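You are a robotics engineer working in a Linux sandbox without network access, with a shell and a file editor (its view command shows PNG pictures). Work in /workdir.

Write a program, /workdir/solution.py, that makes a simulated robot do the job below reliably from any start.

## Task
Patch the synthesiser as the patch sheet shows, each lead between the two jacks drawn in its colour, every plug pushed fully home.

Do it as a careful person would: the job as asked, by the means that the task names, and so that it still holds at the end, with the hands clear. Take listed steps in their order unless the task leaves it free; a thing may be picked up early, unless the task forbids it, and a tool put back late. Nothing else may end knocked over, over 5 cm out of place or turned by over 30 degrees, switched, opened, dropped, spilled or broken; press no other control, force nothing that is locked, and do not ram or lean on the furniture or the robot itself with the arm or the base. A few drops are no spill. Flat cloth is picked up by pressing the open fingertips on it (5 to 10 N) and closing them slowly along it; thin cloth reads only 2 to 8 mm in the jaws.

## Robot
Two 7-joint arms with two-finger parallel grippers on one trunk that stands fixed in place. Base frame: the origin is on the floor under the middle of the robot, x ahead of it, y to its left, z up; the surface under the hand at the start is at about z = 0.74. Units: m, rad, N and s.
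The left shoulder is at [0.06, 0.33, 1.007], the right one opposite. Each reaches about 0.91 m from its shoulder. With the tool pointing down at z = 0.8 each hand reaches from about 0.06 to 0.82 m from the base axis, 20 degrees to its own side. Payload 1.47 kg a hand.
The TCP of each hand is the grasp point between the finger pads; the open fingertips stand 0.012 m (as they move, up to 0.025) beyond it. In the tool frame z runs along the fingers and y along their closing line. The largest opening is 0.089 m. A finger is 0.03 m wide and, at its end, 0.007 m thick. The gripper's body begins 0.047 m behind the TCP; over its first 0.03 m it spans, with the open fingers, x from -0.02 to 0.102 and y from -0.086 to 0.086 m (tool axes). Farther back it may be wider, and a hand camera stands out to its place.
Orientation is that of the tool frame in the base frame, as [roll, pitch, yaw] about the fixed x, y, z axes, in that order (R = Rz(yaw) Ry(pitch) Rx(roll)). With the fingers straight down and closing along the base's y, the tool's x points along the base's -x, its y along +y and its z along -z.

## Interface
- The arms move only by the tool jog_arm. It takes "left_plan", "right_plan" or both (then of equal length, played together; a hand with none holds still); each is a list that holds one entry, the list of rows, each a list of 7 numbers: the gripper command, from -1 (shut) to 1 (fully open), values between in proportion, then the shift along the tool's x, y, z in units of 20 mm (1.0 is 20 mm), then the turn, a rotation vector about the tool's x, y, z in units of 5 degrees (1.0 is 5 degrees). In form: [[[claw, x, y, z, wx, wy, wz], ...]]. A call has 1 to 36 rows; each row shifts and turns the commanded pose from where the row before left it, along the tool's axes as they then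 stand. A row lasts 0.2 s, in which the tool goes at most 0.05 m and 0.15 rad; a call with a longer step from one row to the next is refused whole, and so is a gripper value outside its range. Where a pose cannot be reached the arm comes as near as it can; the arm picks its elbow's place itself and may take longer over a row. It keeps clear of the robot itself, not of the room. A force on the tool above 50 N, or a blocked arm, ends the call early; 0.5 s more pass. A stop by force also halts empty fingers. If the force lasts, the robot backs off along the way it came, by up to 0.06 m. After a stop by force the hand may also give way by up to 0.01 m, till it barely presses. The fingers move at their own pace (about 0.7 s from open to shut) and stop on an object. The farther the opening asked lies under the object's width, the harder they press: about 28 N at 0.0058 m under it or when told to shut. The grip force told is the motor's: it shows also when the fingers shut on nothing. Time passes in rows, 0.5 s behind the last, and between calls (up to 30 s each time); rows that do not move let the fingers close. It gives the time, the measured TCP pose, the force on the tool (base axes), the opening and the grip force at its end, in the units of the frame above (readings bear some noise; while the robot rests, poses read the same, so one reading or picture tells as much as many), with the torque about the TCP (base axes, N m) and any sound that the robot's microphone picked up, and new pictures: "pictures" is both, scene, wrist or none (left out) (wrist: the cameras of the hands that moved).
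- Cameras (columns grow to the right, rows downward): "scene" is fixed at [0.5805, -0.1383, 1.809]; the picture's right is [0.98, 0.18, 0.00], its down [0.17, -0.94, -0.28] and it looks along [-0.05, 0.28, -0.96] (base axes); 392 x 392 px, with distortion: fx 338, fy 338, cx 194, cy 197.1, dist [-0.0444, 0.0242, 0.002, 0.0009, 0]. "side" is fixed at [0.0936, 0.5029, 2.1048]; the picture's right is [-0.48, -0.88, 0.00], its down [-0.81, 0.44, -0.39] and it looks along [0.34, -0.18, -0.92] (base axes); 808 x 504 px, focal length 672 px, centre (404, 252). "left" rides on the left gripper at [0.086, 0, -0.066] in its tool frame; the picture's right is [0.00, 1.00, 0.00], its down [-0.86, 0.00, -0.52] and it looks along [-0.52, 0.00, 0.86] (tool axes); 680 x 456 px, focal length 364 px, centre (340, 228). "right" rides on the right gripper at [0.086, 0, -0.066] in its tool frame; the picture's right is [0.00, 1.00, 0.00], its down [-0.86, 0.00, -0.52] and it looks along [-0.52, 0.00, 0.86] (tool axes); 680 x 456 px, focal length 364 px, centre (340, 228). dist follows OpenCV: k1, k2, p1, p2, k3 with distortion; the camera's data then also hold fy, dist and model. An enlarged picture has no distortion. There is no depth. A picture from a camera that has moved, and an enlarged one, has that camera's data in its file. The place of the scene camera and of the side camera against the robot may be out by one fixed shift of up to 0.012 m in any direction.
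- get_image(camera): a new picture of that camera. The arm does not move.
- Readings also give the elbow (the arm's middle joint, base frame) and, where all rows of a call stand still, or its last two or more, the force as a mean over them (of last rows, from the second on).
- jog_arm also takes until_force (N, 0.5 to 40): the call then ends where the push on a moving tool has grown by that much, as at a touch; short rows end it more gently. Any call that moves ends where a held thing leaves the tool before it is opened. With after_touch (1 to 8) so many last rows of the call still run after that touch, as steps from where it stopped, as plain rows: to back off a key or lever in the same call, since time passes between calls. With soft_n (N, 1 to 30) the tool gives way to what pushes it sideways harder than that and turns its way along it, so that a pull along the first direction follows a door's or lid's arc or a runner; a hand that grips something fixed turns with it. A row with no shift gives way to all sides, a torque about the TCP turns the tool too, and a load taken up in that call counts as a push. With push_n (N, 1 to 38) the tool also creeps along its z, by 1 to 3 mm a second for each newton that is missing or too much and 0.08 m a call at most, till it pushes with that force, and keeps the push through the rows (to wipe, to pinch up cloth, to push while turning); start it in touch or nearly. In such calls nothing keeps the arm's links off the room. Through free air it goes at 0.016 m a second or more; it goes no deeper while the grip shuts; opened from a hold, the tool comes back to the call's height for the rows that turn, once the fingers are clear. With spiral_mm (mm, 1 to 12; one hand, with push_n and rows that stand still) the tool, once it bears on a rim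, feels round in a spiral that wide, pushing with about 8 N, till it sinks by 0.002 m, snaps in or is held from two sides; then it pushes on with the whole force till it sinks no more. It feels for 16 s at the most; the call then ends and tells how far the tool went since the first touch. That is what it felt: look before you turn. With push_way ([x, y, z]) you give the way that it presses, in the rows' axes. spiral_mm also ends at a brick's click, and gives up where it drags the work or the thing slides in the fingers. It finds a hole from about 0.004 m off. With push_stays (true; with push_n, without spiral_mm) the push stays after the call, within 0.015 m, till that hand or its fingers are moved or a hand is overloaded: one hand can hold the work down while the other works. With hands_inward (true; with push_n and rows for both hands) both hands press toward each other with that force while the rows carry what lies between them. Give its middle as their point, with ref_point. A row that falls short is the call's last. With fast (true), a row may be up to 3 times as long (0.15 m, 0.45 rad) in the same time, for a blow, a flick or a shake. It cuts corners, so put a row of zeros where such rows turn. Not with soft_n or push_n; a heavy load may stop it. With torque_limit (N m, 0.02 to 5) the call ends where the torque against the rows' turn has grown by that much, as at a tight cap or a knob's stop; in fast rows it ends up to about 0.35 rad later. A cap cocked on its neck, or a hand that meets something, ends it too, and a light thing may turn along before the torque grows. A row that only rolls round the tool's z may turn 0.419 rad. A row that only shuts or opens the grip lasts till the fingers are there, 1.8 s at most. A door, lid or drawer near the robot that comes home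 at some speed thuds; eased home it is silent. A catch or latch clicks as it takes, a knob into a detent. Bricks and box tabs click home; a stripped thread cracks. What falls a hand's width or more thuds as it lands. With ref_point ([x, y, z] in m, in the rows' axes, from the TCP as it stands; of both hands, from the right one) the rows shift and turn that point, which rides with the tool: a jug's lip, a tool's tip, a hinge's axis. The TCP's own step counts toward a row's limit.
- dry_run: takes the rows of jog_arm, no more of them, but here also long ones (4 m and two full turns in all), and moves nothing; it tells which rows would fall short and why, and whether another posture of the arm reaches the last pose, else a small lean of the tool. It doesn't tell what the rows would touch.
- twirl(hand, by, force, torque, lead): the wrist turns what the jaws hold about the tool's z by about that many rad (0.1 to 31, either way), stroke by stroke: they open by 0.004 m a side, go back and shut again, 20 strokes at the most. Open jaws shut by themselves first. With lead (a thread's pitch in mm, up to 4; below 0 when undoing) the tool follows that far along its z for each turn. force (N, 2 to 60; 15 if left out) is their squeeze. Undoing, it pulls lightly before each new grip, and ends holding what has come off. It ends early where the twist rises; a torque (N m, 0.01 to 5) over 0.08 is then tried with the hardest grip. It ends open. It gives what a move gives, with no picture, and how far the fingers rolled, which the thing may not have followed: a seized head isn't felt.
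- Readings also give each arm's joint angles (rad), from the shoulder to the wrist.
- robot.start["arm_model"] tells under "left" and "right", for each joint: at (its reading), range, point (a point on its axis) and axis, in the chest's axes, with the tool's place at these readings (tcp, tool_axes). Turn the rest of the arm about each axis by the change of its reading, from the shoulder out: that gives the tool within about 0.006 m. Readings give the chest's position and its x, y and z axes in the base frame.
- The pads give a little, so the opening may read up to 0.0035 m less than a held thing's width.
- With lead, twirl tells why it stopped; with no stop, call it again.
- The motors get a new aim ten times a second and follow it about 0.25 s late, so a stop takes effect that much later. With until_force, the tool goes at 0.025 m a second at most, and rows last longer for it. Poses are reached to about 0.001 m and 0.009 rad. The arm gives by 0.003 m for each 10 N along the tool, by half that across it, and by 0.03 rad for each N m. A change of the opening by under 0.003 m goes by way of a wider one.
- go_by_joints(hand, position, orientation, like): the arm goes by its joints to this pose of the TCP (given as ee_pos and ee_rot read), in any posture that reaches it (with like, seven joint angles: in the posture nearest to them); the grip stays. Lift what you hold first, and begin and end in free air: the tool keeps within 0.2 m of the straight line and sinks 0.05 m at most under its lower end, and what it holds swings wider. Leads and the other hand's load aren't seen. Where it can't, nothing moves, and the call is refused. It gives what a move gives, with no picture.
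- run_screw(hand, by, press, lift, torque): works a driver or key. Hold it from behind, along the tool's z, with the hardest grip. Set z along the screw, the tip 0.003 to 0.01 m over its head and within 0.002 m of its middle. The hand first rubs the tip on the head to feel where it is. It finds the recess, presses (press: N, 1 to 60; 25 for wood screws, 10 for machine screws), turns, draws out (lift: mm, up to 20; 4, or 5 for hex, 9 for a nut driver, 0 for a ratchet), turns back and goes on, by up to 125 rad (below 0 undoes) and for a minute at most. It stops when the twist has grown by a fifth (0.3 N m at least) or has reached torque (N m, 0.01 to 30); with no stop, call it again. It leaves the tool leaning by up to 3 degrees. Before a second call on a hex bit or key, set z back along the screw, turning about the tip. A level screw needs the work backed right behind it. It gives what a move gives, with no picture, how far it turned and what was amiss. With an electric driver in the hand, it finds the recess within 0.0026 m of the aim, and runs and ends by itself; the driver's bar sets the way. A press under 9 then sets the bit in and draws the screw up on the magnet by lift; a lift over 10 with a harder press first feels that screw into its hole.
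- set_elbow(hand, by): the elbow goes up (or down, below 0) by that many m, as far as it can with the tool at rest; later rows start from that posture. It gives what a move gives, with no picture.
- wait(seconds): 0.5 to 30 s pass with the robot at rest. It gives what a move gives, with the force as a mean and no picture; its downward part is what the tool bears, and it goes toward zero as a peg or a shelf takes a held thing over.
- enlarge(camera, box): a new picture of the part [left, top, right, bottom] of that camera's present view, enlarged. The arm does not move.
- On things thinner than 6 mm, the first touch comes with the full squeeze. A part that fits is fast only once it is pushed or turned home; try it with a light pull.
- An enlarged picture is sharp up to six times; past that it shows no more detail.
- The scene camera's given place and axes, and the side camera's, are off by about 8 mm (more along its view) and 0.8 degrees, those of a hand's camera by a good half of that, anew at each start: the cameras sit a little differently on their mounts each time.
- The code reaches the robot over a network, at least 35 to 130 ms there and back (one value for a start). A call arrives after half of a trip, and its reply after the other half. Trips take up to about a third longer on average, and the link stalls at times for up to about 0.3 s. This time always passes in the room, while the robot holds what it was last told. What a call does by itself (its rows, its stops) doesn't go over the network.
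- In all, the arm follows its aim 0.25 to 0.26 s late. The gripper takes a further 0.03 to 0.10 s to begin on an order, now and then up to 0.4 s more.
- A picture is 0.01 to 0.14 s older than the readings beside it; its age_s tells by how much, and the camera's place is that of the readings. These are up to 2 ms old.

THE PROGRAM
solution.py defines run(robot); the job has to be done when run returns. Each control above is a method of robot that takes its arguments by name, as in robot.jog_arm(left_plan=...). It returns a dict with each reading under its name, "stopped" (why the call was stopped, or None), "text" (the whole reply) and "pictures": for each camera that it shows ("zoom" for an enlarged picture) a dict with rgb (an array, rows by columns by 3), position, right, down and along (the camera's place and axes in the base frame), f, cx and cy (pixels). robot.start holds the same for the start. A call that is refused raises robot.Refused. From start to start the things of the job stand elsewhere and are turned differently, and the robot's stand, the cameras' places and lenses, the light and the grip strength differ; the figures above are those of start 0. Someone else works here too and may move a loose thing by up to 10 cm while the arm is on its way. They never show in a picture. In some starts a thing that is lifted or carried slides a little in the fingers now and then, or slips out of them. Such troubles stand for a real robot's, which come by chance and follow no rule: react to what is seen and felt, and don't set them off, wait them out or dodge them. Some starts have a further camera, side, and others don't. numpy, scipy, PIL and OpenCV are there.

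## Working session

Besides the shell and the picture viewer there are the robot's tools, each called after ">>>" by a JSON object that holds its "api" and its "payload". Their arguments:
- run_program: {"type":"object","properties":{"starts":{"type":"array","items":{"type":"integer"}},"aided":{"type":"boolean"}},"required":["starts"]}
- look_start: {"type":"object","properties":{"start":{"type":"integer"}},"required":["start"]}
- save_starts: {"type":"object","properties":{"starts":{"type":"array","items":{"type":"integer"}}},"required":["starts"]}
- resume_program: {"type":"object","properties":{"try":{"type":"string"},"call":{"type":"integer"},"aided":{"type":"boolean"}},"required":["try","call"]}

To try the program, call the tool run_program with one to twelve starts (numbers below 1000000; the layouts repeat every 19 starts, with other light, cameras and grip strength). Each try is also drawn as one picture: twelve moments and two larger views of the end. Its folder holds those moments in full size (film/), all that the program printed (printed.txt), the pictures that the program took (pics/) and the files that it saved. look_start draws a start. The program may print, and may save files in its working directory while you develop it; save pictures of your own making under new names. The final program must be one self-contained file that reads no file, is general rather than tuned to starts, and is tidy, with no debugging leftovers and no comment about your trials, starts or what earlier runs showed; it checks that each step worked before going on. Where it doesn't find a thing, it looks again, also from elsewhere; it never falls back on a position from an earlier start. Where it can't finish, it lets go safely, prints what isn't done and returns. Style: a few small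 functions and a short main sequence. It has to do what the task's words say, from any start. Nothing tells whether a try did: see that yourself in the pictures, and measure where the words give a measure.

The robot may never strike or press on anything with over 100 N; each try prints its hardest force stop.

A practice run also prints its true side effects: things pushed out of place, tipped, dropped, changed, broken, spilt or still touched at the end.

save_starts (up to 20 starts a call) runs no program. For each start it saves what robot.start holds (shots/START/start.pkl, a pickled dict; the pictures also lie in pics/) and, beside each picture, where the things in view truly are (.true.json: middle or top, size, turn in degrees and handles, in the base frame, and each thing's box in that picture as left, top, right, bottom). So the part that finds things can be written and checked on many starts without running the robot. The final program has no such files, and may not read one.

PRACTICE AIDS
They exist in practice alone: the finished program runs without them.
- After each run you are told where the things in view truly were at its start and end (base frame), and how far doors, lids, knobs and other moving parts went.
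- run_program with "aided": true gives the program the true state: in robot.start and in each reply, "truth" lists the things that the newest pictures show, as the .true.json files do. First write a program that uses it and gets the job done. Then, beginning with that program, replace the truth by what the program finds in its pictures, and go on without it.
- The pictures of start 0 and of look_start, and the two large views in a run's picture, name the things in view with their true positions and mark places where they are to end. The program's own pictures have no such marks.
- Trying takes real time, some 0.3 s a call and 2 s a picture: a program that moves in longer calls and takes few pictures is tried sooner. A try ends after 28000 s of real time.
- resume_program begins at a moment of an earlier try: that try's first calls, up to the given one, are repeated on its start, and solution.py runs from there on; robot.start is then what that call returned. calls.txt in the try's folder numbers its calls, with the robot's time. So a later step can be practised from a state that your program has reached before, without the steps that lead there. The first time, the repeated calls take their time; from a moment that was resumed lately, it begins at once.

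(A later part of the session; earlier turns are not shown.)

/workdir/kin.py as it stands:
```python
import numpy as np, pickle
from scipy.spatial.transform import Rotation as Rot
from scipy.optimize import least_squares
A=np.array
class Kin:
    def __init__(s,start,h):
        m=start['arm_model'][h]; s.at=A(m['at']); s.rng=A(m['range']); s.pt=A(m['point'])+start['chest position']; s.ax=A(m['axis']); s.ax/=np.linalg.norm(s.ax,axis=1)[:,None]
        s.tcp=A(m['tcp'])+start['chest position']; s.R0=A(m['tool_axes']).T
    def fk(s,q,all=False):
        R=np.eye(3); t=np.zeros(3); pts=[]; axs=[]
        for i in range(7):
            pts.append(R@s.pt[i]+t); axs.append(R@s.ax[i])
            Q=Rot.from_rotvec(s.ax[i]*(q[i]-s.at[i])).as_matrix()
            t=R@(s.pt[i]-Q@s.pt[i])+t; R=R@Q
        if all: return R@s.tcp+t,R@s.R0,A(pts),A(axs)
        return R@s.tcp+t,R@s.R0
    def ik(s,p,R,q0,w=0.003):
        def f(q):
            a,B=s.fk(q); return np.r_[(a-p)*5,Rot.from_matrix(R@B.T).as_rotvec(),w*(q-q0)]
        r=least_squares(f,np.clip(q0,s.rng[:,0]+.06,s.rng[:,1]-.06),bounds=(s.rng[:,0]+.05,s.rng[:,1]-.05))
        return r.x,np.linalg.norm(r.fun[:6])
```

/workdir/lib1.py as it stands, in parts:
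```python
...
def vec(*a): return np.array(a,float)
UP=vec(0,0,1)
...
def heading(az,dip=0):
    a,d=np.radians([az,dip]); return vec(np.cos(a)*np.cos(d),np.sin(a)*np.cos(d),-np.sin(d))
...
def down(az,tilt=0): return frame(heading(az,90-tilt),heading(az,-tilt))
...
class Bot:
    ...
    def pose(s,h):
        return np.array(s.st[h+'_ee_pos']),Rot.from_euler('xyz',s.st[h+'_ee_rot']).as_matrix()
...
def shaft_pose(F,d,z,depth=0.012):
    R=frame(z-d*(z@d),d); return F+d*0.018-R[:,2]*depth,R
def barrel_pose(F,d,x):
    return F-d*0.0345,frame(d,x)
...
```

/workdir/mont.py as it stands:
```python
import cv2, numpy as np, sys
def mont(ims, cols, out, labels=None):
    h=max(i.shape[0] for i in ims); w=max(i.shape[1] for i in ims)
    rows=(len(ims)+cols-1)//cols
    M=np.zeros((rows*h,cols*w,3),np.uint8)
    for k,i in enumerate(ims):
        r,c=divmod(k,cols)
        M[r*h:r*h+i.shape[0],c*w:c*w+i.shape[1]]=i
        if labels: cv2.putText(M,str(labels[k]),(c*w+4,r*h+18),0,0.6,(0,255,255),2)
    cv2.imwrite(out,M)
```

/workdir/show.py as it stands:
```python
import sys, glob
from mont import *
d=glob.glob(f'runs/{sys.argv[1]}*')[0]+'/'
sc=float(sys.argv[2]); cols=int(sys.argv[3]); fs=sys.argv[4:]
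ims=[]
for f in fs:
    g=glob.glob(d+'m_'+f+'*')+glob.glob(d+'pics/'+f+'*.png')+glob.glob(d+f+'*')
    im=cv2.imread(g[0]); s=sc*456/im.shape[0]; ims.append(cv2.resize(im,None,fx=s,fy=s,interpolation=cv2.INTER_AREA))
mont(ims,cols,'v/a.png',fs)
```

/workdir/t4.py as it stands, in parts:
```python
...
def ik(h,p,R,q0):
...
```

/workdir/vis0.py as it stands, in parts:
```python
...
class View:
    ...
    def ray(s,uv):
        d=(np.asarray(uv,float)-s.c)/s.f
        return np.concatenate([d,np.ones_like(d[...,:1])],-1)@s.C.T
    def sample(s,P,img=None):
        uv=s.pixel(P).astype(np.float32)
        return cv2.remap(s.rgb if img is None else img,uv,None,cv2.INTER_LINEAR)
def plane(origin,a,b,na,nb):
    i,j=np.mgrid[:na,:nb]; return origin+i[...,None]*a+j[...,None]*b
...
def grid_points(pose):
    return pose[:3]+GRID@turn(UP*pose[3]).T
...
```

```bash
cd /workdir && head -20 t3.py && cat > t6.py <<'E'
from t4 import *
from lib1 import *
def best(h,p,R):
    out=[]
    for q0 in ([0,0.3,0,1.9,0,1.2,0],[0,0.3,0,1.9,0,1.2,2.2],[0,0.3,0,1.9,0,1.2,-2.2],[0,0.3,0,1.9,1.5,1.2,0],[0,0.3,0,1.9,-1.5,1.2,0]):
        q,e=ik(h,p,R,q0); q=(q+np.pi)%(2*np.pi)-np.pi
        out.append((e>2e-3,q[5]<0,e,q))
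    b=min(out,key=lambda a:a[:3]); q=b[3]
    return f"{h[0]} J4 {q[3]:.2f} J5 {q[4]:5.2f} J6 {q[5]:5.2f} J7 {q[6]:5.2f} {'FAIL %.3f'%b[2] if b[0] else ''}"
LAY=[(0.51,0.22),(0.63,0.17),(0.63,0.10)]
def rp(F,az,dip):
    d=heading(az,dip); return shaft_pose(F,d,heading(az+90)),barrel_pose(F,d,UP)
if __name__=='__main__':
  for name,o,az,dip in (('take1',(0.06,-0.24,1.08),-90,20),('take1',(0.03,-0.24,1.08),-90,20),('take2 left',(-0.0,-0.03,0.92),-90,30),('take2 left',(0.04,-0.02,0.92),-70,30),('take2 right',(0.02,-0.24,0.92),-90,30),('take2 right',(0.0,-0.24,0.92),-90,45)):
    print(name,az,dip)
    for S in LAY:
        r,l=rp(vec(S[0]+o[0],S[1]+o[1],o[2]),az,dip); print('  ',S,best('right',*r),'|',best('left',*l))
  for name,o,R in (('ins right back',(0.038,-0.125,0.826),down(-60)),('hover',(0.038,-0.125,0.9),down(-60)),('hover hi',(0.038,-0.125,1.0),down(-60)),('A c4r0',(-0.038,-0.075,0.826),down(110)),('A c4r0 hi',(-0.038,-0.075,1.0),down(110)),('hang',(0.03,-0.2,1.1),down(90)),('hang',(-0.0,-0.15,1.1),down(90)),('hang tilt',(0.03,-0.22,1.15),down(90,-30)),('hang tilt',(0.03,-0.22,1.18),down(90,-45))):
    print(name,o)
    for S in LAY: print('  ',S,best('left',vec(S[0]+o[0],S[1]+o[1],o[2]),R))
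  print('catch')
  for S in LAY: print('  ',S,best('right',*shaft_pose(vec(S[0]+.03,S[1]-.26,.9),-UP,heading(0))))
E
python3 t6.py; python3 - <<'E'
import pickle,glob,json,numpy as np
for k in range(19):
    f=glob.glob(f'/workdir/shots/{k}/pics/*scene.true.json')[0]
    t=json.load(open(f)); t=t if isinstance(t,list) else t.get('things',t)
    if k==0: print([x['name'] for x in t])
    print(k,[ (x['name'][:10],np.round(x.get('centre',x.get('top')),3).tolist()) for x in t if 'plug' not in x['name']][:4])
E
```

```text
from kin import *
from lib0 import frame, unit
np.set_printoptions(precision=2, suppress=True, linewidth=160)
s=pickle.load(open('shots/0/start.pkl','rb'))
K={h:Kin(s,h) for h in('left','right')}
def dirn(az,dip):
    a,d=np.radians([az,dip]); return A([np.cos(a)*np.cos(d),np.sin(a)*np.cos(d),-np.sin(d)])
def nat(h,p,R):
    k=K[h]; best=None
    sh=k.pt[0]; w=p-0.25*R[:,2]-sh; al=np.arctan2(w[1],w[0])*(1 if h=='right' else -1)
    def f(q):
        a,B=k.fk(q); return np.r_[(a-p)*5,Rot.from_matrix(R@B.T).as_rotvec(),0.01*q[2]]
    for q7 in(-2,0,2):
      for q5 in (-1,0,1):
        r=least_squares(f,A([al,0.2,0,1.8,q5,1.5,q7]))
        q=r.x.copy(); q[6]=(q[6]+np.pi)%(2*np.pi)-np.pi
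        if np.linalg.norm(r.fun[:6])<1e-2 and q[5]>0 and abs(q[4])<3 and q[3]>0.1: return q
        if best is None: best=np.r_[q,np.linalg.norm(r.fun[:6])]
    return best
def present(P,az,dip,roll):
take1 -90 20
   (0.51, 0.22) r J4 2.32 J5 -2.16 J6  1.00 J7 -1.89  | l J4 1.83 J5  1.34 J6  1.23 J7 -1.95 
   (0.63, 0.17) r J4 2.05 J5 -2.41 J6  0.80 J7 -1.78  | l J4 1.18 J5  1.27 J6  1.25 J7 -1.75 
   (0.63, 0.1) r J4 2.14 J5 -2.59 J6  0.75 J7 -1.65  | l J4 1.02 J5  1.27 J6  1.15 J7 -1.66 
take1 -90 20
   (0.51, 0.22) r J4 2.40 J5 -2.11 J6  1.04 J7 -1.91  | l J4 1.95 J5  1.35 J6  1.21 J7 -1.97 
   (0.63, 0.17) r J4 2.15 J5 -2.39 J6  0.84 J7 -1.79  | l J4 1.36 J5  1.30 J6  1.21 J7 -1.81 
   (0.63, 0.1) r J4 2.25 J5 -2.56 J6  0.77 J7 -1.66  | l J4 1.23 J5  1.30 J6  1.11 J7 -1.73 
take2 left -90 30
   (0.51, 0.22) r J4 1.79 J5 -1.91 J6  1.36 J7 -1.67  | l J4 2.16 J5  1.06 J6  1.34 J7 -2.33 
   (0.63, 0.17) r J4 1.70 J5 -2.09 J6  1.17 J7 -1.64  | l J4 1.71 J5  1.10 J6  1.32 J7 -2.16 
   (0.63, 0.1) r J4 1.93 J5 -2.20 J6  1.18 J7 -1.52  | l J4 1.72 J5  1.17 J6  1.21 J7 -2.12 
take2 left -70 30
   (0.51, 0.22) r J4 1.89 J5 -2.41 J6  1.10 J7 -1.47  | l J4 2.31 J5  1.31 J6  1.07 J7 -2.26 
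   (0.63, 0.17) r J4 1.69 J5 -2.63 J6  0.92 J7 -1.38  | l J4 1.88 J5  1.33 J6  1.00 J7 -2.11 
   (0.63, 0.1) r J4 1.89 J5 -2.76 J6  0.97 J7 -1.26  | l J4 1.87 J5  1.41 J6  0.89 J7 -2.09 
take2 right -90 30
   (0.51, 0.22) r J4 2.44 J5 -2.20 J6  1.35 J7 -1.38  | l J4 2.07 J5  1.35 J6  1.01 J7 -2.18 
   (0.63, 0.17) r J4 2.22 J5 -2.49 J6  1.17 J7 -1.34  | l J4 1.50 J5  1.25 J6  1.04 J7 -1.98 
   (0.63, 0.1) r J4 2.34 J5 -2.65 J6  1.18 J7 -1.24  | l J4 1.37 J5  1.25 J6  0.96 J7 -1.89 
take2 right -90 45
   (0.51, 0.22) r J4 2.47 J5 -2.16 J6  1.38 J7 -1.10  | l J4 2.09 J5  1.05 J6  0.84 J7 -1.87 
   (0.63, 0.17) r J4 2.28 J5 -2.46 J6  1.21 J7 -1.07  | l J4 1.52 J5  0.94 J6  0.95 J7 -1.71 
   (0.63, 0.1) r J4 2.41 J5 -2.63 J6  1.22 J7 -0.98  | l J4 1.37 J5  0.92 J6  0.91 J7 -1.59 
ins right back (0.038, -0.125, 0.826)
   (0.51, 0.22) l J4 1.93 J5  0.00 J6  0.80 J7 -0.60 
   (0.63, 0.17) l J4 1.19 J5  0.02 J6  1.10 J7 -0.62 
   (0.63, 0.1) l J4 0.87 J5  0.02 J6  1.24 J7 -0.53 
hover (0.038, -0.125, 0.9)
   (0.51, 0.22) l J4 1.85 J5  0.00 J6  0.99 J7 -0.60 
   (0.63, 0.17) l J4 1.08 J5  0.01 J6  1.27 J7 -0.62 
   (0.63, 0.1) l J4 0.66 J5  0.03 J6  1.45 J7 -0.53 
hover hi (0.038, -0.125, 1.0)
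   (0.51, 0.22) l J4 1.67 J5 -0.00 J6  1.25 J7 -0.60 
   (0.63, 0.17) l J4 0.69 J5  0.01 J6  1.60 J7 -0.61 
   (0.63, 0.1) l J4 0.18 J5  0.00 J6  1.78 J7 -0.52 FAIL 0.075
A c4r0 (-0.038, -0.075, 0.826)
   (0.51, 0.22) l J4 2.29 J5 -0.00 J6  0.69 J7  2.34 
   (0.63, 0.17) l J4 1.74 J5 -0.02 J6  0.87 J7  2.35 
   (0.63, 0.1) l J4 1.57 J5 -0.03 J6  0.94 J7  2.46 
A c4r0 hi (-0.038, -0.075, 1.0)
   (0.51, 0.22) l J4 2.03 J5  0.00 J6  1.19 J7  2.34 
   (0.63, 0.17) l J4 1.47 J5 -0.00 J6  1.31 J7  2.34 
   (0.63, 0.1) l J4 1.27 J5 -0.00 J6  1.37 J7  2.44 
hang (0.03, -0.2, 1.1)
   (0.51, 0.22) l J4 1.18 J5 -0.01 J6  1.59 J7  2.15 
   (0.63, 0.17) l J4 0.36 J5 -0.00 J6  1.79 J7  2.11 FAIL 0.195
   (0.63, 0.1) l J4 0.33 J5 -0.02 J6  1.75 J7  2.20 FAIL 0.302
hang (-0.0, -0.15, 1.1)
   (0.51, 0.22) l J4 1.47 J5 -0.01 J6  1.52 J7  2.10 
   (0.63, 0.17) l J4 0.19 J5  0.00 J6  1.96 J7  2.07 FAIL 0.057
   (0.63, 0.1) l J4 0.62 J5  0.00 J6  1.70 J7  2.16 FAIL 0.152
hang tilt (0.03, -0.22, 1.15)
   (0.51, 0.22) l J4 1.43 J5  0.48 J6  1.33 J7  1.93 
   (0.63, 0.17) l J4 0.19 J5  0.37 J6  1.70 J7  2.12 FAIL 0.072
   (0.63, 0.1) l J4 0.15 J5  0.24 J6  1.60 J7  2.21 FAIL 0.145
hang tilt (0.03, -0.22, 1.18)
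   (0.51, 0.22) l J4 1.54 J5  0.77 J6  1.27 J7  1.77 
   (0.63, 0.17) l J4 0.42 J5  0.73 J6  1.55 J7  2.01 
   (0.63, 0.1) l J4 0.16 J5  0.53 J6  1.51 J7  2.15 FAIL 0.072
catch
   (0.51, 0.22) r J4 2.40 J5 -2.23 J6  1.37 J7 -0.26 
   (0.63, 0.17) r J4 2.18 J5 -2.52 J6  1.21 J7 -0.25 
   (0.63, 0.1) r J4 2.30 J5 -2.68 J6  1.23 J7 -0.17 
['synthesiser cable', 'synthesiser cable plug', 'synthesiser cable plug', 'synthesiser cable', 'synthesiser cable plug', 'synthesiser cable plug', 'synthesiser cable', 'synthesiser cable plug', 'synthesiser cable plug', 'synthesiser cable', 'synthesiser cable plug', 'synthesiser cable plug', 'synthesiser cable', 'synthesiser cable plug', 'synthesiser cable plug', 'synthesiser cable']
0 [('synthesise', [0.718, -0.103, 0.751]), ('synthesise', [0.6, 0.552, 0.751]), ('synthesise', [0.719, -0.241, 0.751]), ('synthesise', [0.462, 0.55, 0.751])]
1 [('synthesise', [0.718, -0.151, 0.751]), ('synthesise', [0.604, 0.502, 0.751]), ('synthesise', [0.718, -0.289, 0.751]), ('synthesise', [0.466, 0.501, 0.751])]
2 [('synthesise', [0.774, -0.147, 0.751]), ('synthesise', [0.627, 0.501, 0.751]), ('synthesise', [0.775, -0.285, 0.751]), ('synthesise', [0.489, 0.505, 0.751])]
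3 [('synthesise', [0.818, -0.151, 0.751]), ('synthesise', [0.685, 0.496, 0.751]), ('synthesise', [0.818, -0.289, 0.751]), ('synthesise', [0.547, 0.494, 0.751])]
4 [('synthesise', [0.718, -0.151, 0.751]), ('synthesise', [0.59, 0.503, 0.751]), ('synthesise', [0.718, -0.289, 0.751]), ('synthesise', [0.452, 0.505, 0.751])]
5 [('synthesise', [0.718, -0.15, 0.751]), ('synthesise', [0.601, 0.494, 0.751]), ('synthesise', [0.718, -0.288, 0.751]), ('synthesise', [0.463, 0.494, 0.751])]
6 [('synthesise', [0.72, -0.154, 0.751]), ('synthesise', [0.589, 0.491, 0.751]), ('synthesise', [0.719, -0.292, 0.751]), ('synthesise', [0.451, 0.491, 0.751])]
7 [('synthesise', [0.718, -0.1, 0.751]), ('synthesise', [0.644, 0.553, 0.751]), ('synthesise', [0.718, -0.238, 0.751]), ('synthesise', [0.506, 0.554, 0.751])]
8 [('synthesise', [0.718, -0.1, 0.751]), ('synthesise', [0.589, 0.541, 0.751]), ('synthesise', [0.718, -0.238, 0.751]), ('synthesise', [0.451, 0.541, 0.751])]
9 [('synthesise', [0.768, -0.151, 0.751]), ('synthesise', [0.669, 0.505, 0.751]), ('synthesise', [0.768, -0.289, 0.751]), ('synthesise', [0.531, 0.508, 0.751])]
10 [('synthesise', [0.773, -0.153, 0.751]), ('synthesise', [0.639, 0.491, 0.751]), ('synthesise', [0.775, -0.291, 0.751]), ('synthesise', [0.501, 0.491, 0.751])]
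11 [('synthesise', [0.818, -0.15, 0.751]), ('synthesise', [0.689, 0.491, 0.751]), ('synthesise', [0.818, -0.288, 0.751]), ('synthesise', [0.551, 0.491, 0.751])]
12 [('synthesise', [0.768, -0.201, 0.751]), ('synthesise', [0.642, 0.446, 0.751]), ('synthesise', [0.768, -0.339, 0.751]), ('synthesise', [0.504, 0.444, 0.751])]
13 [('synthesise', [0.718, -0.151, 0.751]), ('synthesise', [0.582, 0.504, 0.751]), ('synthesise', [0.718, -0.289, 0.751]), ('synthesise', [0.444, 0.501, 0.751])]
14 [('synthesise', [0.718, -0.151, 0.751]), ('synthesise', [0.586, 0.503, 0.751]), ('synthesise', [0.718, -0.289, 0.751]), ('synthesise', [0.448, 0.498, 0.751])]
15 [('synthesise', [0.718, -0.2, 0.751]), ('synthesise', [0.58, 0.444, 0.751]), ('synthesise', [0.718, -0.338, 0.751]), ('synthesise', [0.443, 0.453, 0.751])]
16 [('synthesise', [0.818, -0.201, 0.751]), ('synthesise', [0.704, 0.453, 0.751]), ('synthesise', [0.818, -0.339, 0.751]), ('synthesise', [0.566, 0.449, 0.751])]
17 [('synthesise', [0.718, -0.15, 0.751]), ('synthesise', [0.625, 0.496, 0.751]), ('synthesise', [0.718, -0.288, 0.751]), ('synthesise', [0.487, 0.501, 0.751])]
18 [('synthesise', [0.718, -0.15, 0.751]), ('synthesise', [0.607, 0.499, 0.751]), ('synthesise', [0.718, -0.288, 0.751]), ('synthesise', [0.469, 0.498, 0.751])]
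```

```bash
cd /workdir && python3 - <<'E'
import cv2,glob
from mont import *
fs=sorted(glob.glob('runs/004_start0/film/*.png'))
ims=[cv2.imread(f) for f in fs]; print(ims[0].shape)
mont([cv2.resize(ims[i],None,fx=680/ims[i].shape[1],fy=680/ims[i].shape[1]) for i in (2,4,6,7,9,10)],2,'v/a.png')
E
```

```text
(400, 640, 3)
```

View /workdir/v/a.png

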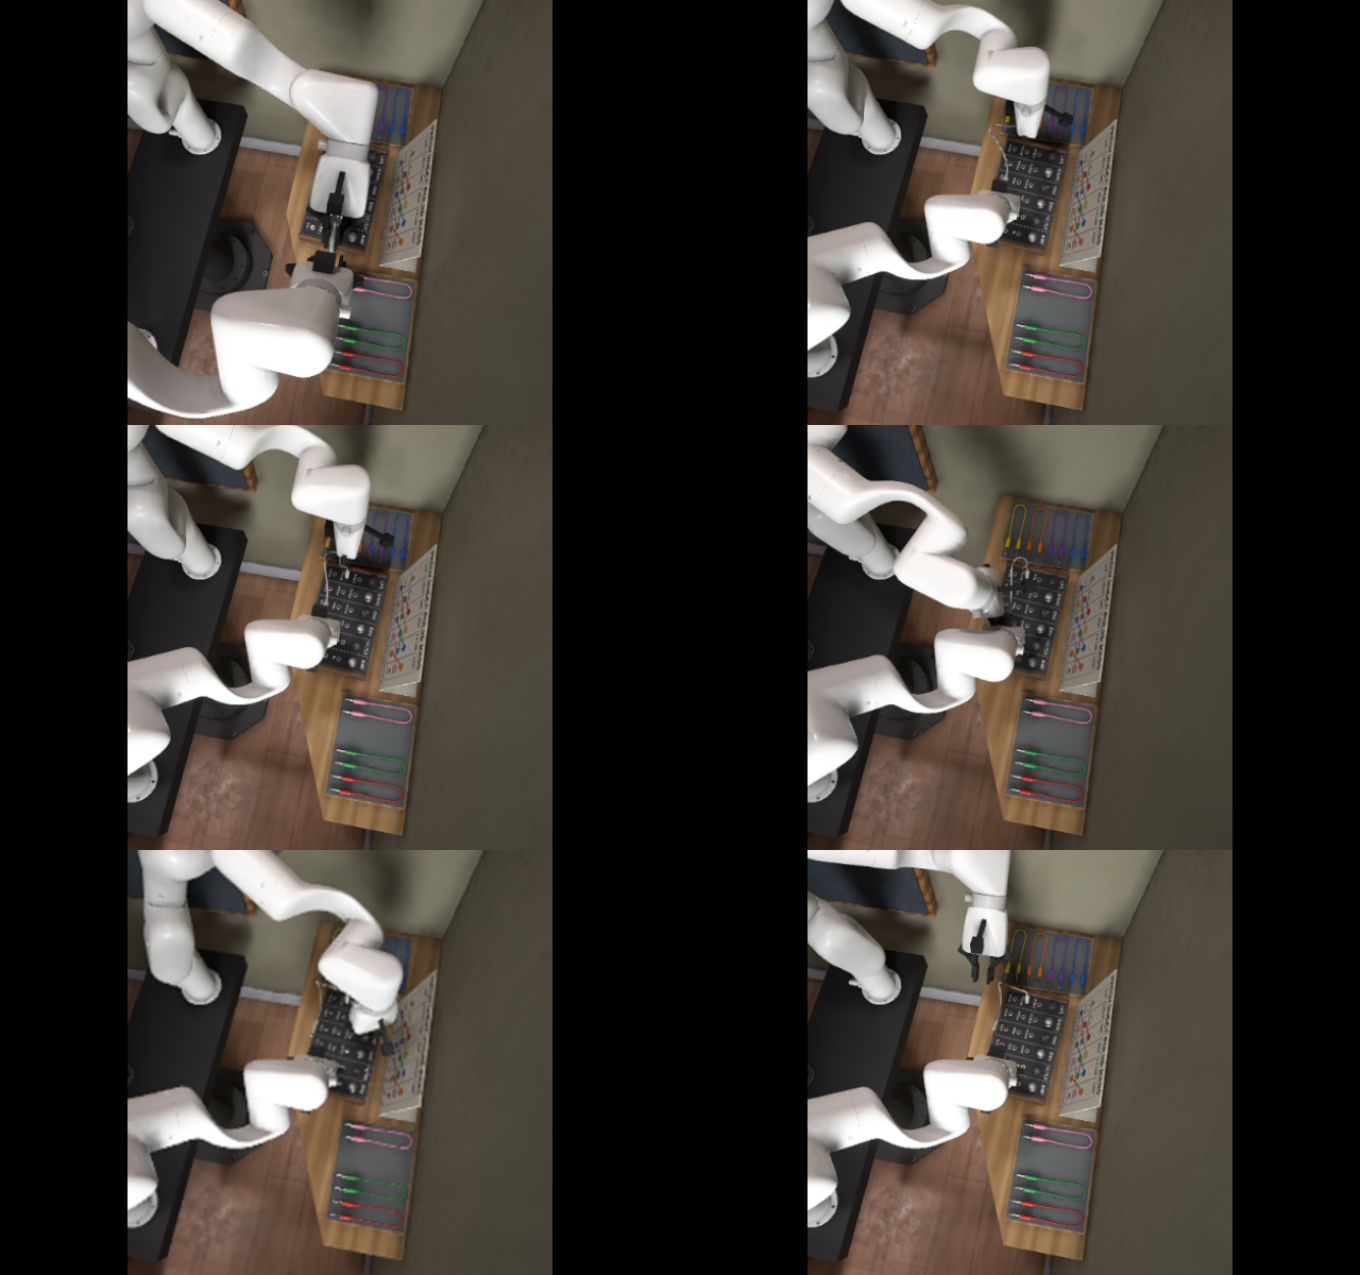

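```bash
cd /workdir && ls runs/004_start0/ runs/004_start0/pics | tr '\n' ' '; python3 - <<'E'
import pickle
L=pickle.load(open('/workdir/runs/004_start0/log.pkl','rb'))
print([(i,r['tag'],list(r['pics'])) for i,r in enumerate(L) if r['pics']])
E
```

```text
runs/004_start0/: calls.txt film film.png log.pkl m_003_right.png m_003_scene.png m_004_left.png m_005_left.png m_005_scene.png m_007_right.png m_007_scene.png m_009_left.png m_009_right.png m_009_scene.png m_010_right.png m_011_right.png m_012_right.png m_013_right.png m_013_scene.png m_014_left.png m_014_right.png m_014_scene.png m_015_left.png m_015_right.png m_015_scene.png m_016_left.png m_017_left.png m_017_scene.png m_019_left.png m_020_left.png m_022_left.png m_022_scene.png m_023_left.png m_023_scene.png m_024_left.png m_025_left.png m_025_scene.png m_027_right.png m_027_scene.png m_029_left.png m_029_scene.png m_030_left.png m_031_left.png m_031_scene.png m_033_left.png m_034_left.png m_036_left.png m_036_scene.png m_037_left.png m_037_scene.png m_038_left.png m_038_scene.png pics printed.txt solution.py  runs/004_start0/pics: 000_left.json 000_left.png 000_right.json 000_right.png 000_scene.json 000_scene.png 000_side.json 000_side.png 005_right.json 005_right.png 005_scene.json 005_scene.png 006_left.json 006_left.png 007_left.json 007_left.png 007_scene.json 007_scene.png 009_right.json 009_right.png 009_scene.json 009_scene.png 011_left.json 011_left.png 011_right.json 011_right.png 011_scene.json 011_scene.png 012_right.json 012_right.png 013_right.json 013_right.png 014_right.json 014_right.png 015_right.json 015_right.png 015_scene.json 015_scene.png 016_left.json 016_left.png 016_right.json 016_right.png 016_scene.json 016_scene.png 017_left.json 017_left.png 017_right.json 017_right.png 017_scene.json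 017_scene.png 018_left.json 018_left.png 019_left.json 019_left.png 019_scene.json 019_scene.png 021_left.json 021_left.png 022_left.json 022_left.png 025_left.json 025_left.png 025_scene.json 025_scene.png 026_left.json 026_left.png 026_scene.json 026_scene.png 027_left.json 027_left.png 028_left.json 028_left.png 028_scene.json 028_scene.png 030_right.json 030_right.png 030_scene.json 030_scene.png 032_left.json 032_left.png 032_scene.json 032_scene.png 033_left.json 033_left.png 034_left.json 034_left.png 034_scene.json 034_scene.png 036_left.json 036_left.png 037_left.json 037_left.png 040_left.json 040_left.png 040_scene.json 040_scene.png 041_left.json 041_left.png 041_scene.json 041_scene.png 042_left.json 042_left.png 042_scene.json 042_scene.png [(3, 'present', ['scene', 'right']), (4, '', ['left']), (5, 'take', ['scene', 'left']), (7, 'grip', ['scene', 'right']), (9, 'hang', ['scene', 'right', 'left']), (10, '', ['right']), (11, '', ['right']), (12, '', ['right']), (13, 'grip', ['scene', 'right']), (14, '', ['scene', 'right', 'left']), (15, '', ['scene', 'right', 'left']), (16, '', ['left']), (17, 'over jack', ['scene', 'left']), (19, 'push8', ['left']), (20, 'push20', ['left']), (22, 'leave', ['scene', 'left']), (23, '', ['scene', 'left']), (24, '', ['left']), (25, 'take', ['scene', 'left']), (27, 'grip', ['scene', 'right']), (29, '', ['scene', 'left']), (30, '', ['left']), (31, 'over jack', ['scene', 'left']), (33, 'push8', ['left']), (34, 'push20', ['left']), (36, 'leave', ['scene', 'left']), (37, '', ['scene', 'left']), (38, '', ['scene', 'left'])]
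```

```bash
cd /workdir && python3 show.py 004 0.75 3 004_left 010_right 014_left 022_left 023_left 025_left 036_left 037_left 038_left
```

```text
(no output)
```

View /workdir/v/a.png

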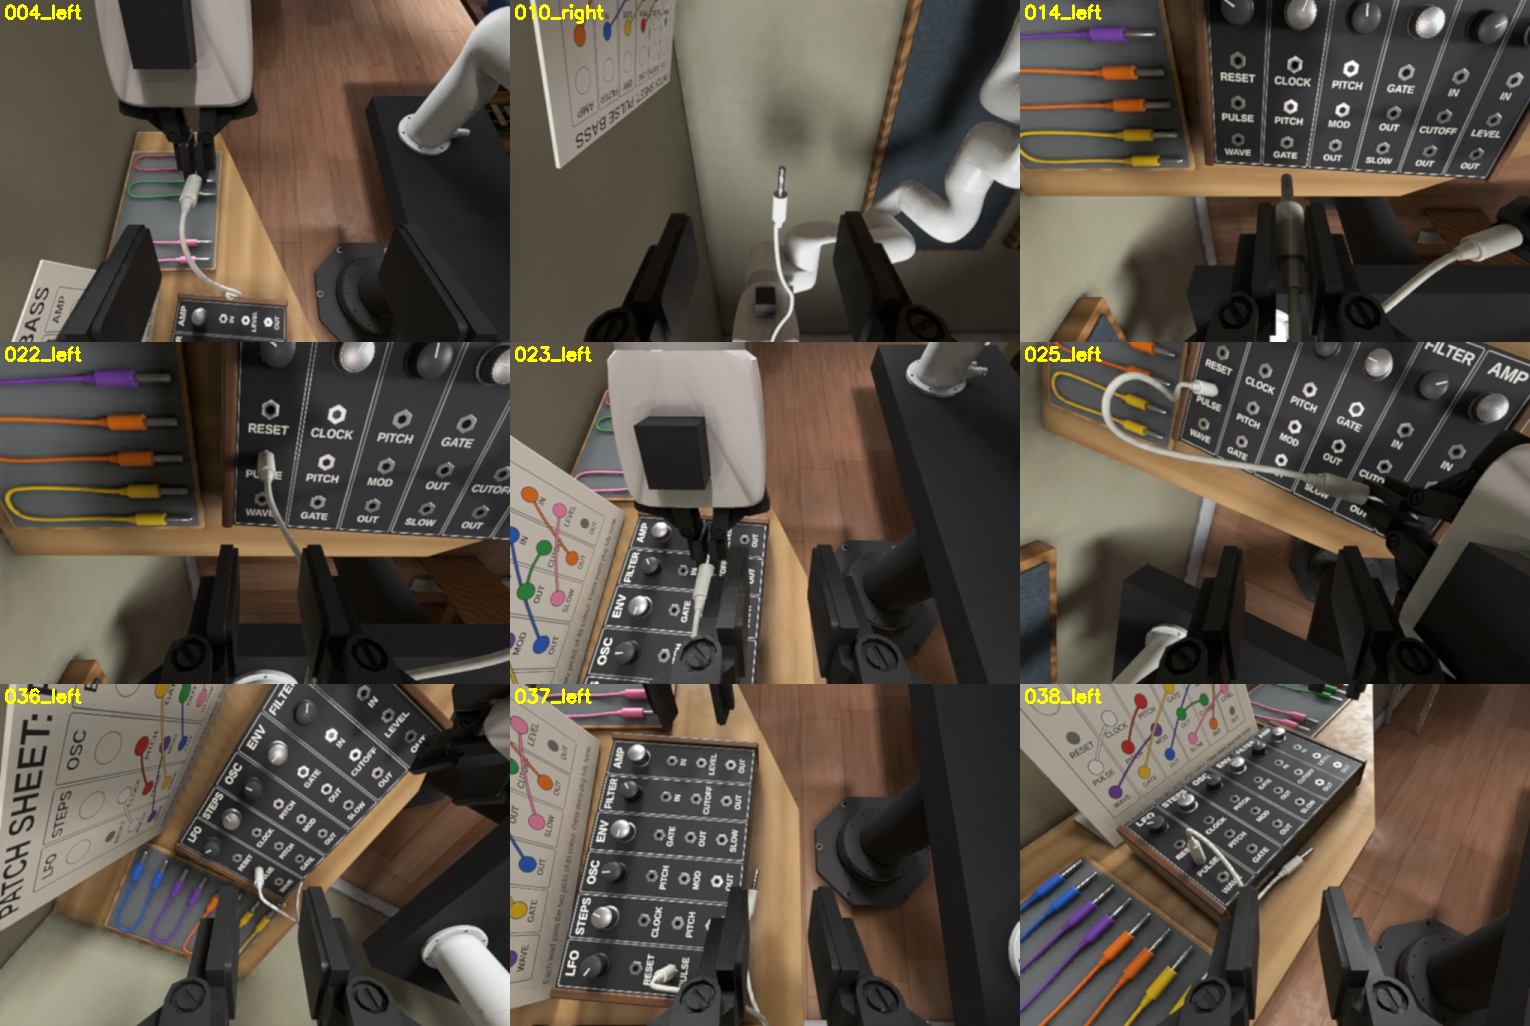

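```bash
cd /workdir
python3 - <<'E'
import cv2,glob
from mont import *
ims=[];lab=[]
for s in (1,3,5,8,11,15,16):
    for n in ('001_left','011_left','022_right'):
        ims.append(cv2.resize(cv2.imread(f'runs/005_start{s}/m_{n}.png'),None,fx=.5,fy=.5,interpolation=cv2.INTER_AREA)); lab.append(s)
mont(ims[:12]+ims[12:],6,'v/a.png',lab)
E
```

```text
(no output)
```

View /workdir/v/a.png

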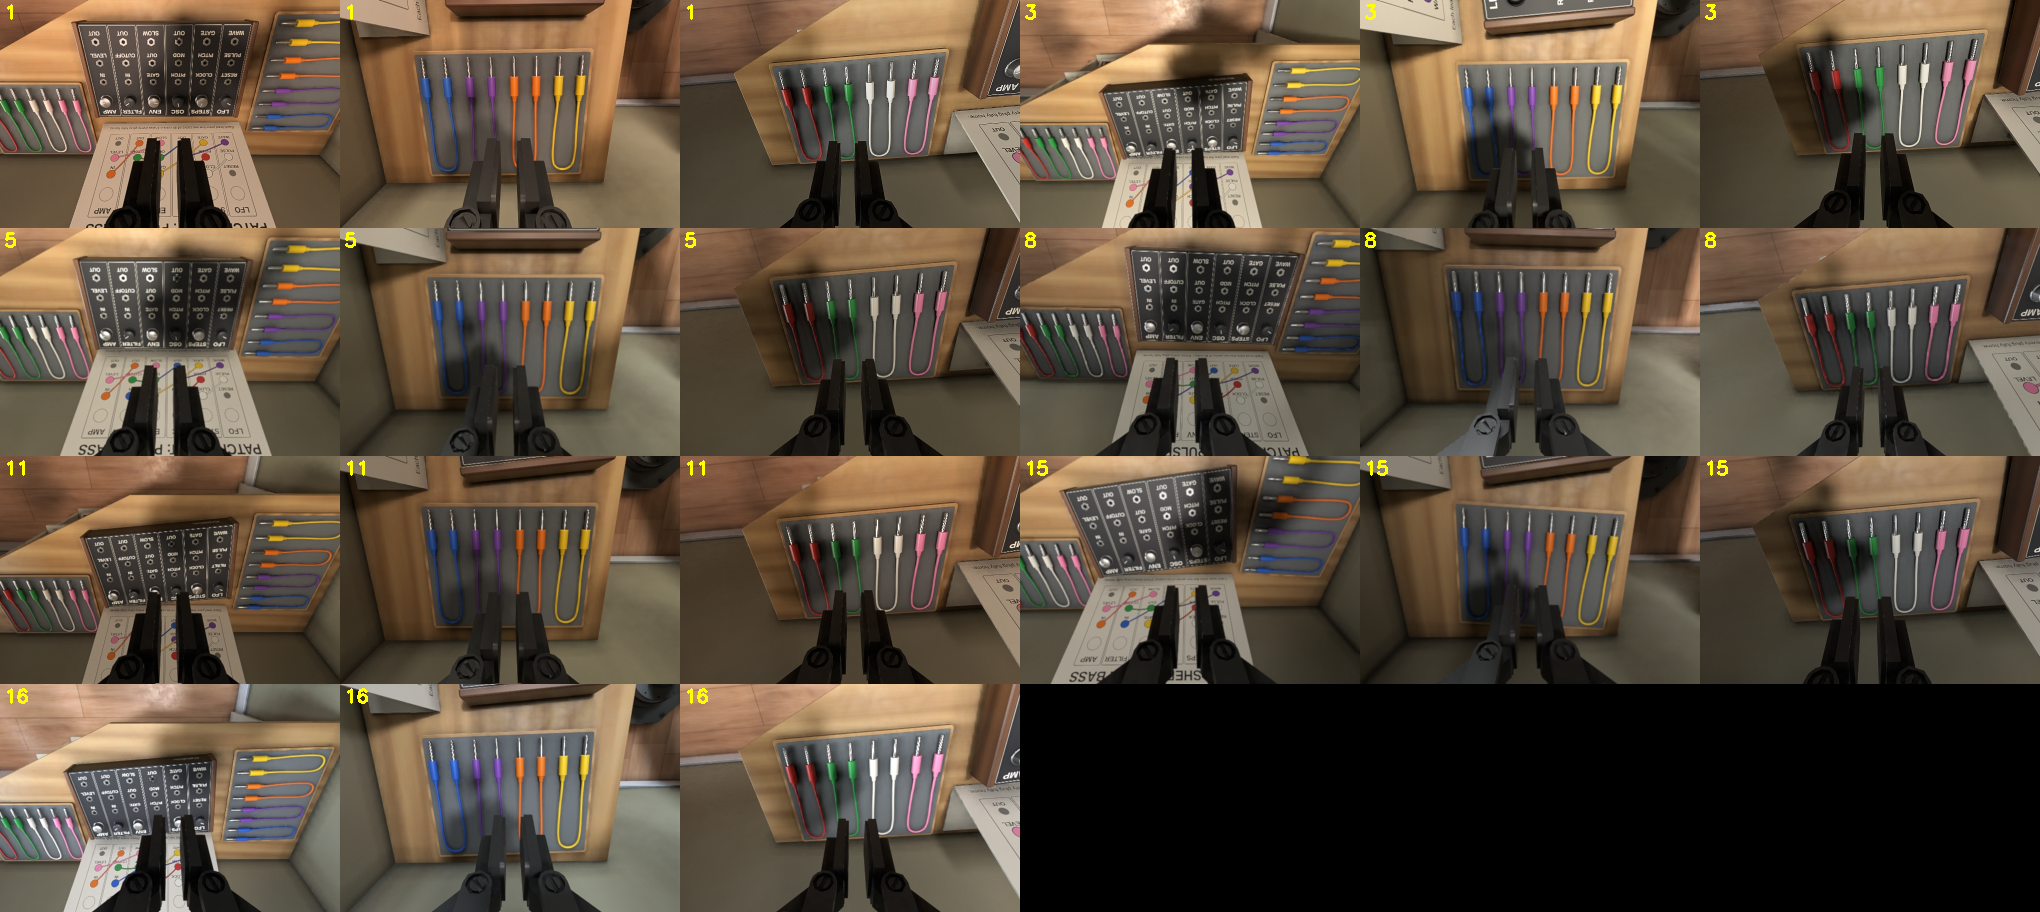

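```bash
cd /workdir && cat > t7.py <<'E'
from vis0 import *
import pickle
from mont import mont
def load(run,i,h,cal=None):
    L=pickle.load(open(f'runs/{run}/log.pkl','rb')); k=list(L[i]['pics'])[0] if h=='zoom' else h
    p=dict(L[i]['pics'][k]); p['rgb']=cv2.imread(f'runs/{run}/m_{i:03d}_{k}.png')[...,::-1].copy()
    return p,L[i].get('truth')
if __name__=='__main__':
  ims=[]
  for s in (0,1,3,8,15,16):
    run=f'005_start{s}'; pose,fix=pickle.load(open(f'runs/{run}/cal.pkl','rb'))
    v=View(load(run,3,'left')[0],fix['left']); print(s,pose)
    if s==0:
        for uv in ((177,197),(485,197),(57,448),(583,449)):
            r=v.ray(uv); print(uv,v.p,r/np.linalg.norm(r),v.p+r*(0.741-v.p[2])/r[2])
        # top corners: same y as bottom corners
        for uv,ub in (((57,448),(177,197)),((583,449),(485,197))):
            rb=v.ray(ub); B=v.p+rb*(0.741-v.p[2])/rb[2]; r=v.ray(uv); T=v.p+r*(B[1]-v.p[1])/r[1]; print(T,np.degrees(np.arctan2(T[0]-B[0],T[2]-B[2])),np.linalg.norm(T-B))
    lean=np.radians(20); up=vec(np.sin(lean),0,np.cos(lean))
    o=vec(pose[0]+0.15,pose[1]+0.22,0.74)+up*0.27
    ims.append(v.sample(plane(o,-up*0.001,vec(0,-.001,0),280,440))[...,::-1])
  mont(ims,3,'v/a.png')
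E
python3 t7.py
```

```text
0 [ 0.5186  0.2142  0.7905 -0.0548]
(177, 197) [0.49   0.2125 1.1152] [ 0.4198 -0.3987 -0.8153] [0.6827 0.0295 0.741 ]
(485, 197) [0.49   0.2125 1.1152] [ 0.413   0.378  -0.8286] [0.6765 0.3832 0.741 ]
(57, 448) [0.49   0.2125 1.1152] [ 0.7509 -0.5399 -0.3803] [ 1.2289 -0.3187  0.741 ]
(583, 449) [0.49   0.2125 1.1152] [ 0.7646  0.5104 -0.3934] [1.2172 0.6979 0.741 ]
[0.7445 0.0295 0.9863] 14.153442447144206 0.25294624518392234
[0.7458 0.3832 0.9836] 15.927127084677211 0.252262552219838
1 [0.515  0.1483 0.7899 0.0131]
3 [0.6229 0.1406 0.791  0.0809]
8 [ 0.5162  0.2056  0.79   -0.0101]
15 [0.5146 0.0951 0.7905 0.124 ]
16 [0.624  0.0989 0.7884 0.0801]
```

View /workdir/v/a.png

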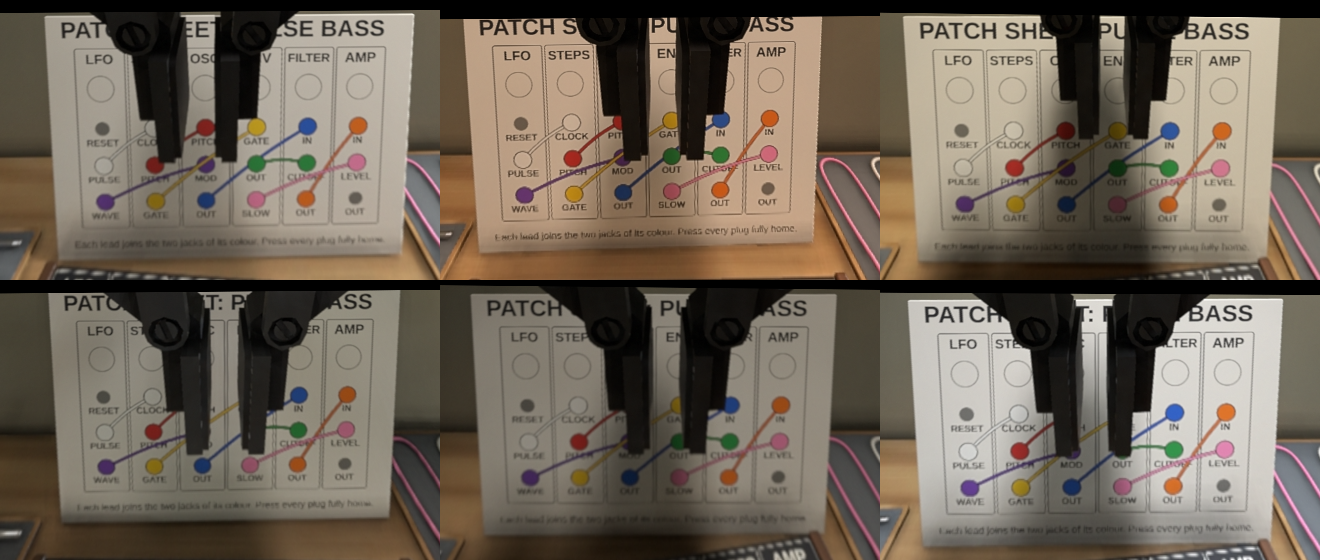

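```bash
cd /workdir && cat > t8.py <<'E'
from t7 import *
np.set_printoptions(precision=2,suppress=True,linewidth=200)
NAMES=['pink','white','green','red','yellow','orange','purple','blue']
def tray_truth(truth):
    P=[t for t in truth if 'plug' in t['name']]
    return P
for s in (0,1,3,5,8,11,15,16):
    run=f'005_start{s}'
    try: pose,fix=pickle.load(open(f'runs/{run}/cal.pkl','rb'))
    except Exception as e: print(s,e); continue
    row=[];wb=[]
    for i,h in ((22,'right'),(11,'left')):
        p,tr=load(run,i,h); v=View(p,fix[h]); P=tray_truth(tr)
        C=np.array([t['centre'] for t in P]); 
        if h=='right':
            C=C[C[:,1]<0.1]; w=C[C[:,1].argmax()]; r=C[C[:,1].argmin()]; a=(w-r)/5; pts=[w+2*a,w,w-2*a,r]; d=vec(-1,0,0)
        else:
            C=C[C[:,1]>0.2]; w=C[C[:,0].argmin()]; r=C[C[:,0].argmax()]; a=(r-w)/7; pts=[w,w+2*a,w+4*a,r]; d=vec(0,-1,0)
        for q in pts:
            c=np.median(v.sample(plane(q-d*0.02-np.cross(d,UP)*0.003,d*0.001,np.cross(d,UP)*0.001,18,7)).reshape(-1,3),0); row.append(c)
        q=(pts[1]+pts[2])/2+a/2; c=np.median(v.sample(plane(q-d*0.02-np.cross(d,UP)*0.003-UP*0.006,d*0.001,np.cross(d,UP)*0.001,18,7)).reshape(-1,3),0); wb.append(c/c.mean())
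        J=grid_points(pose); vv=View(load(run,16 if h=='right' else 5,h)[0],fix[h]); im=vv.sample(plane(J[15],(J[17]-J[15])/76,(J[0]-J[15])/250,76,250)).reshape(-1,3).astype(float)
        im=im[im.sum(1)>0]; c=im.mean(0); wb.append(c/c.mean()); g=im.sum(1); c=im[g>np.percentile(g,93)].mean(0); wb.append(c/c.mean())
    print(s,' '.join('%s %d,%d,%d'%(n[:3],*c) for n,c in zip(NAMES,row))); print('     wb',*wb)
E
python3 t8.py
```

```text
0 pin 227,158,194 whi 226,226,222 gre 43,128,61 red 131,31,25 yel 176,144,24 ora 191,95,29 pur 109,68,148 blu 52,93,179
     wb [0.98 1.01 1.01] [1.01 0.99 0.99] [1.02 1.01 0.97] [0.98 1.   1.02] [1.01 1.   0.99] [1.02 1.01 0.98]
1 pin 224,162,192 whi 226,227,223 gre 44,130,58 red 96,20,15 yel 228,168,25 ora 239,113,32 pur 131,71,139 blu 59,90,155
     wb [1.01 1.01 0.98] [1.04 1.   0.96] [1.02 1.01 0.97] [1.11 0.99 0.89] [1.14 0.98 0.87] [1.1  0.99 0.9 ]
3 pin 226,138,164 whi 233,228,211 gre 56,154,70 red 67,15,10 yel 255,223,77 ora 255,149,64 pur 151,93,180 blu 64,106,185
     wb [1.02 1.02 0.97] [1.04 1.01 0.95] [1.02 1.01 0.97] [1.03 1.02 0.95] [1.07 1.02 0.92] [1.04 1.01 0.95]
5 pin 197,110,131 whi 188,176,155 gre 41,105,47 red 70,16,11 yel 211,169,33 ora 216,111,39 pur 112,70,138 blu 53,83,148
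     wb [1.05 1.02 0.94] [1.07 1.01 0.92] [1.05 1.01 0.94] [1.03 1.01 0.96] [1.06 1.01 0.93] [1.04 1.01 0.95]
8 pin 188,107,138 whi 180,176,164 gre 36,96,47 red 101,28,23 yel 210,170,40 ora 201,104,43 pur 95,60,122 blu 32,55,104
     wb [0.99 1.01 0.99] [1.02 1.   0.98] [1.03 1.01 0.96] [1.03 0.99 0.98] [1.03 1.01 0.96] [1.03 1.01 0.96]
11 pin 230,124,148 whi 218,199,176 gre 38,104,44 red 88,17,11 yel 200,155,29 ora 190,91,26 pur 92,53,107 blu 40,64,116
     wb [1.06 1.   0.94] [1.1  1.   0.91] [1.07 1.01 0.93] [1.06 1.02 0.92] [1.09 1.   0.91] [1.07 1.01 0.92]
15 pin 194,115,148 whi 191,188,179 gre 38,104,51 red 65,15,12 yel 200,163,40 ora 200,102,39 pur 100,63,130 blu 43,72,135
     wb [0.98 1.   1.02] [1.01 1.   0.99] [1.01 1.   0.99] [1.   1.   0.99] [1.04 1.01 0.96] [1.03 1.01 0.97]
16 pin 255,179,226 whi 255,255,254 gre 56,158,81 red 123,31,26 yel 241,207,55 ora 243,134,53 pur 130,83,187 blu 59,104,203
     wb [0.95 1.01 1.05] [0.99 1.   1.01] [1.01 1.   0.99] [0.94 1.   1.06] [0.97 0.99 1.04] [0.99 1.   1.01]
```

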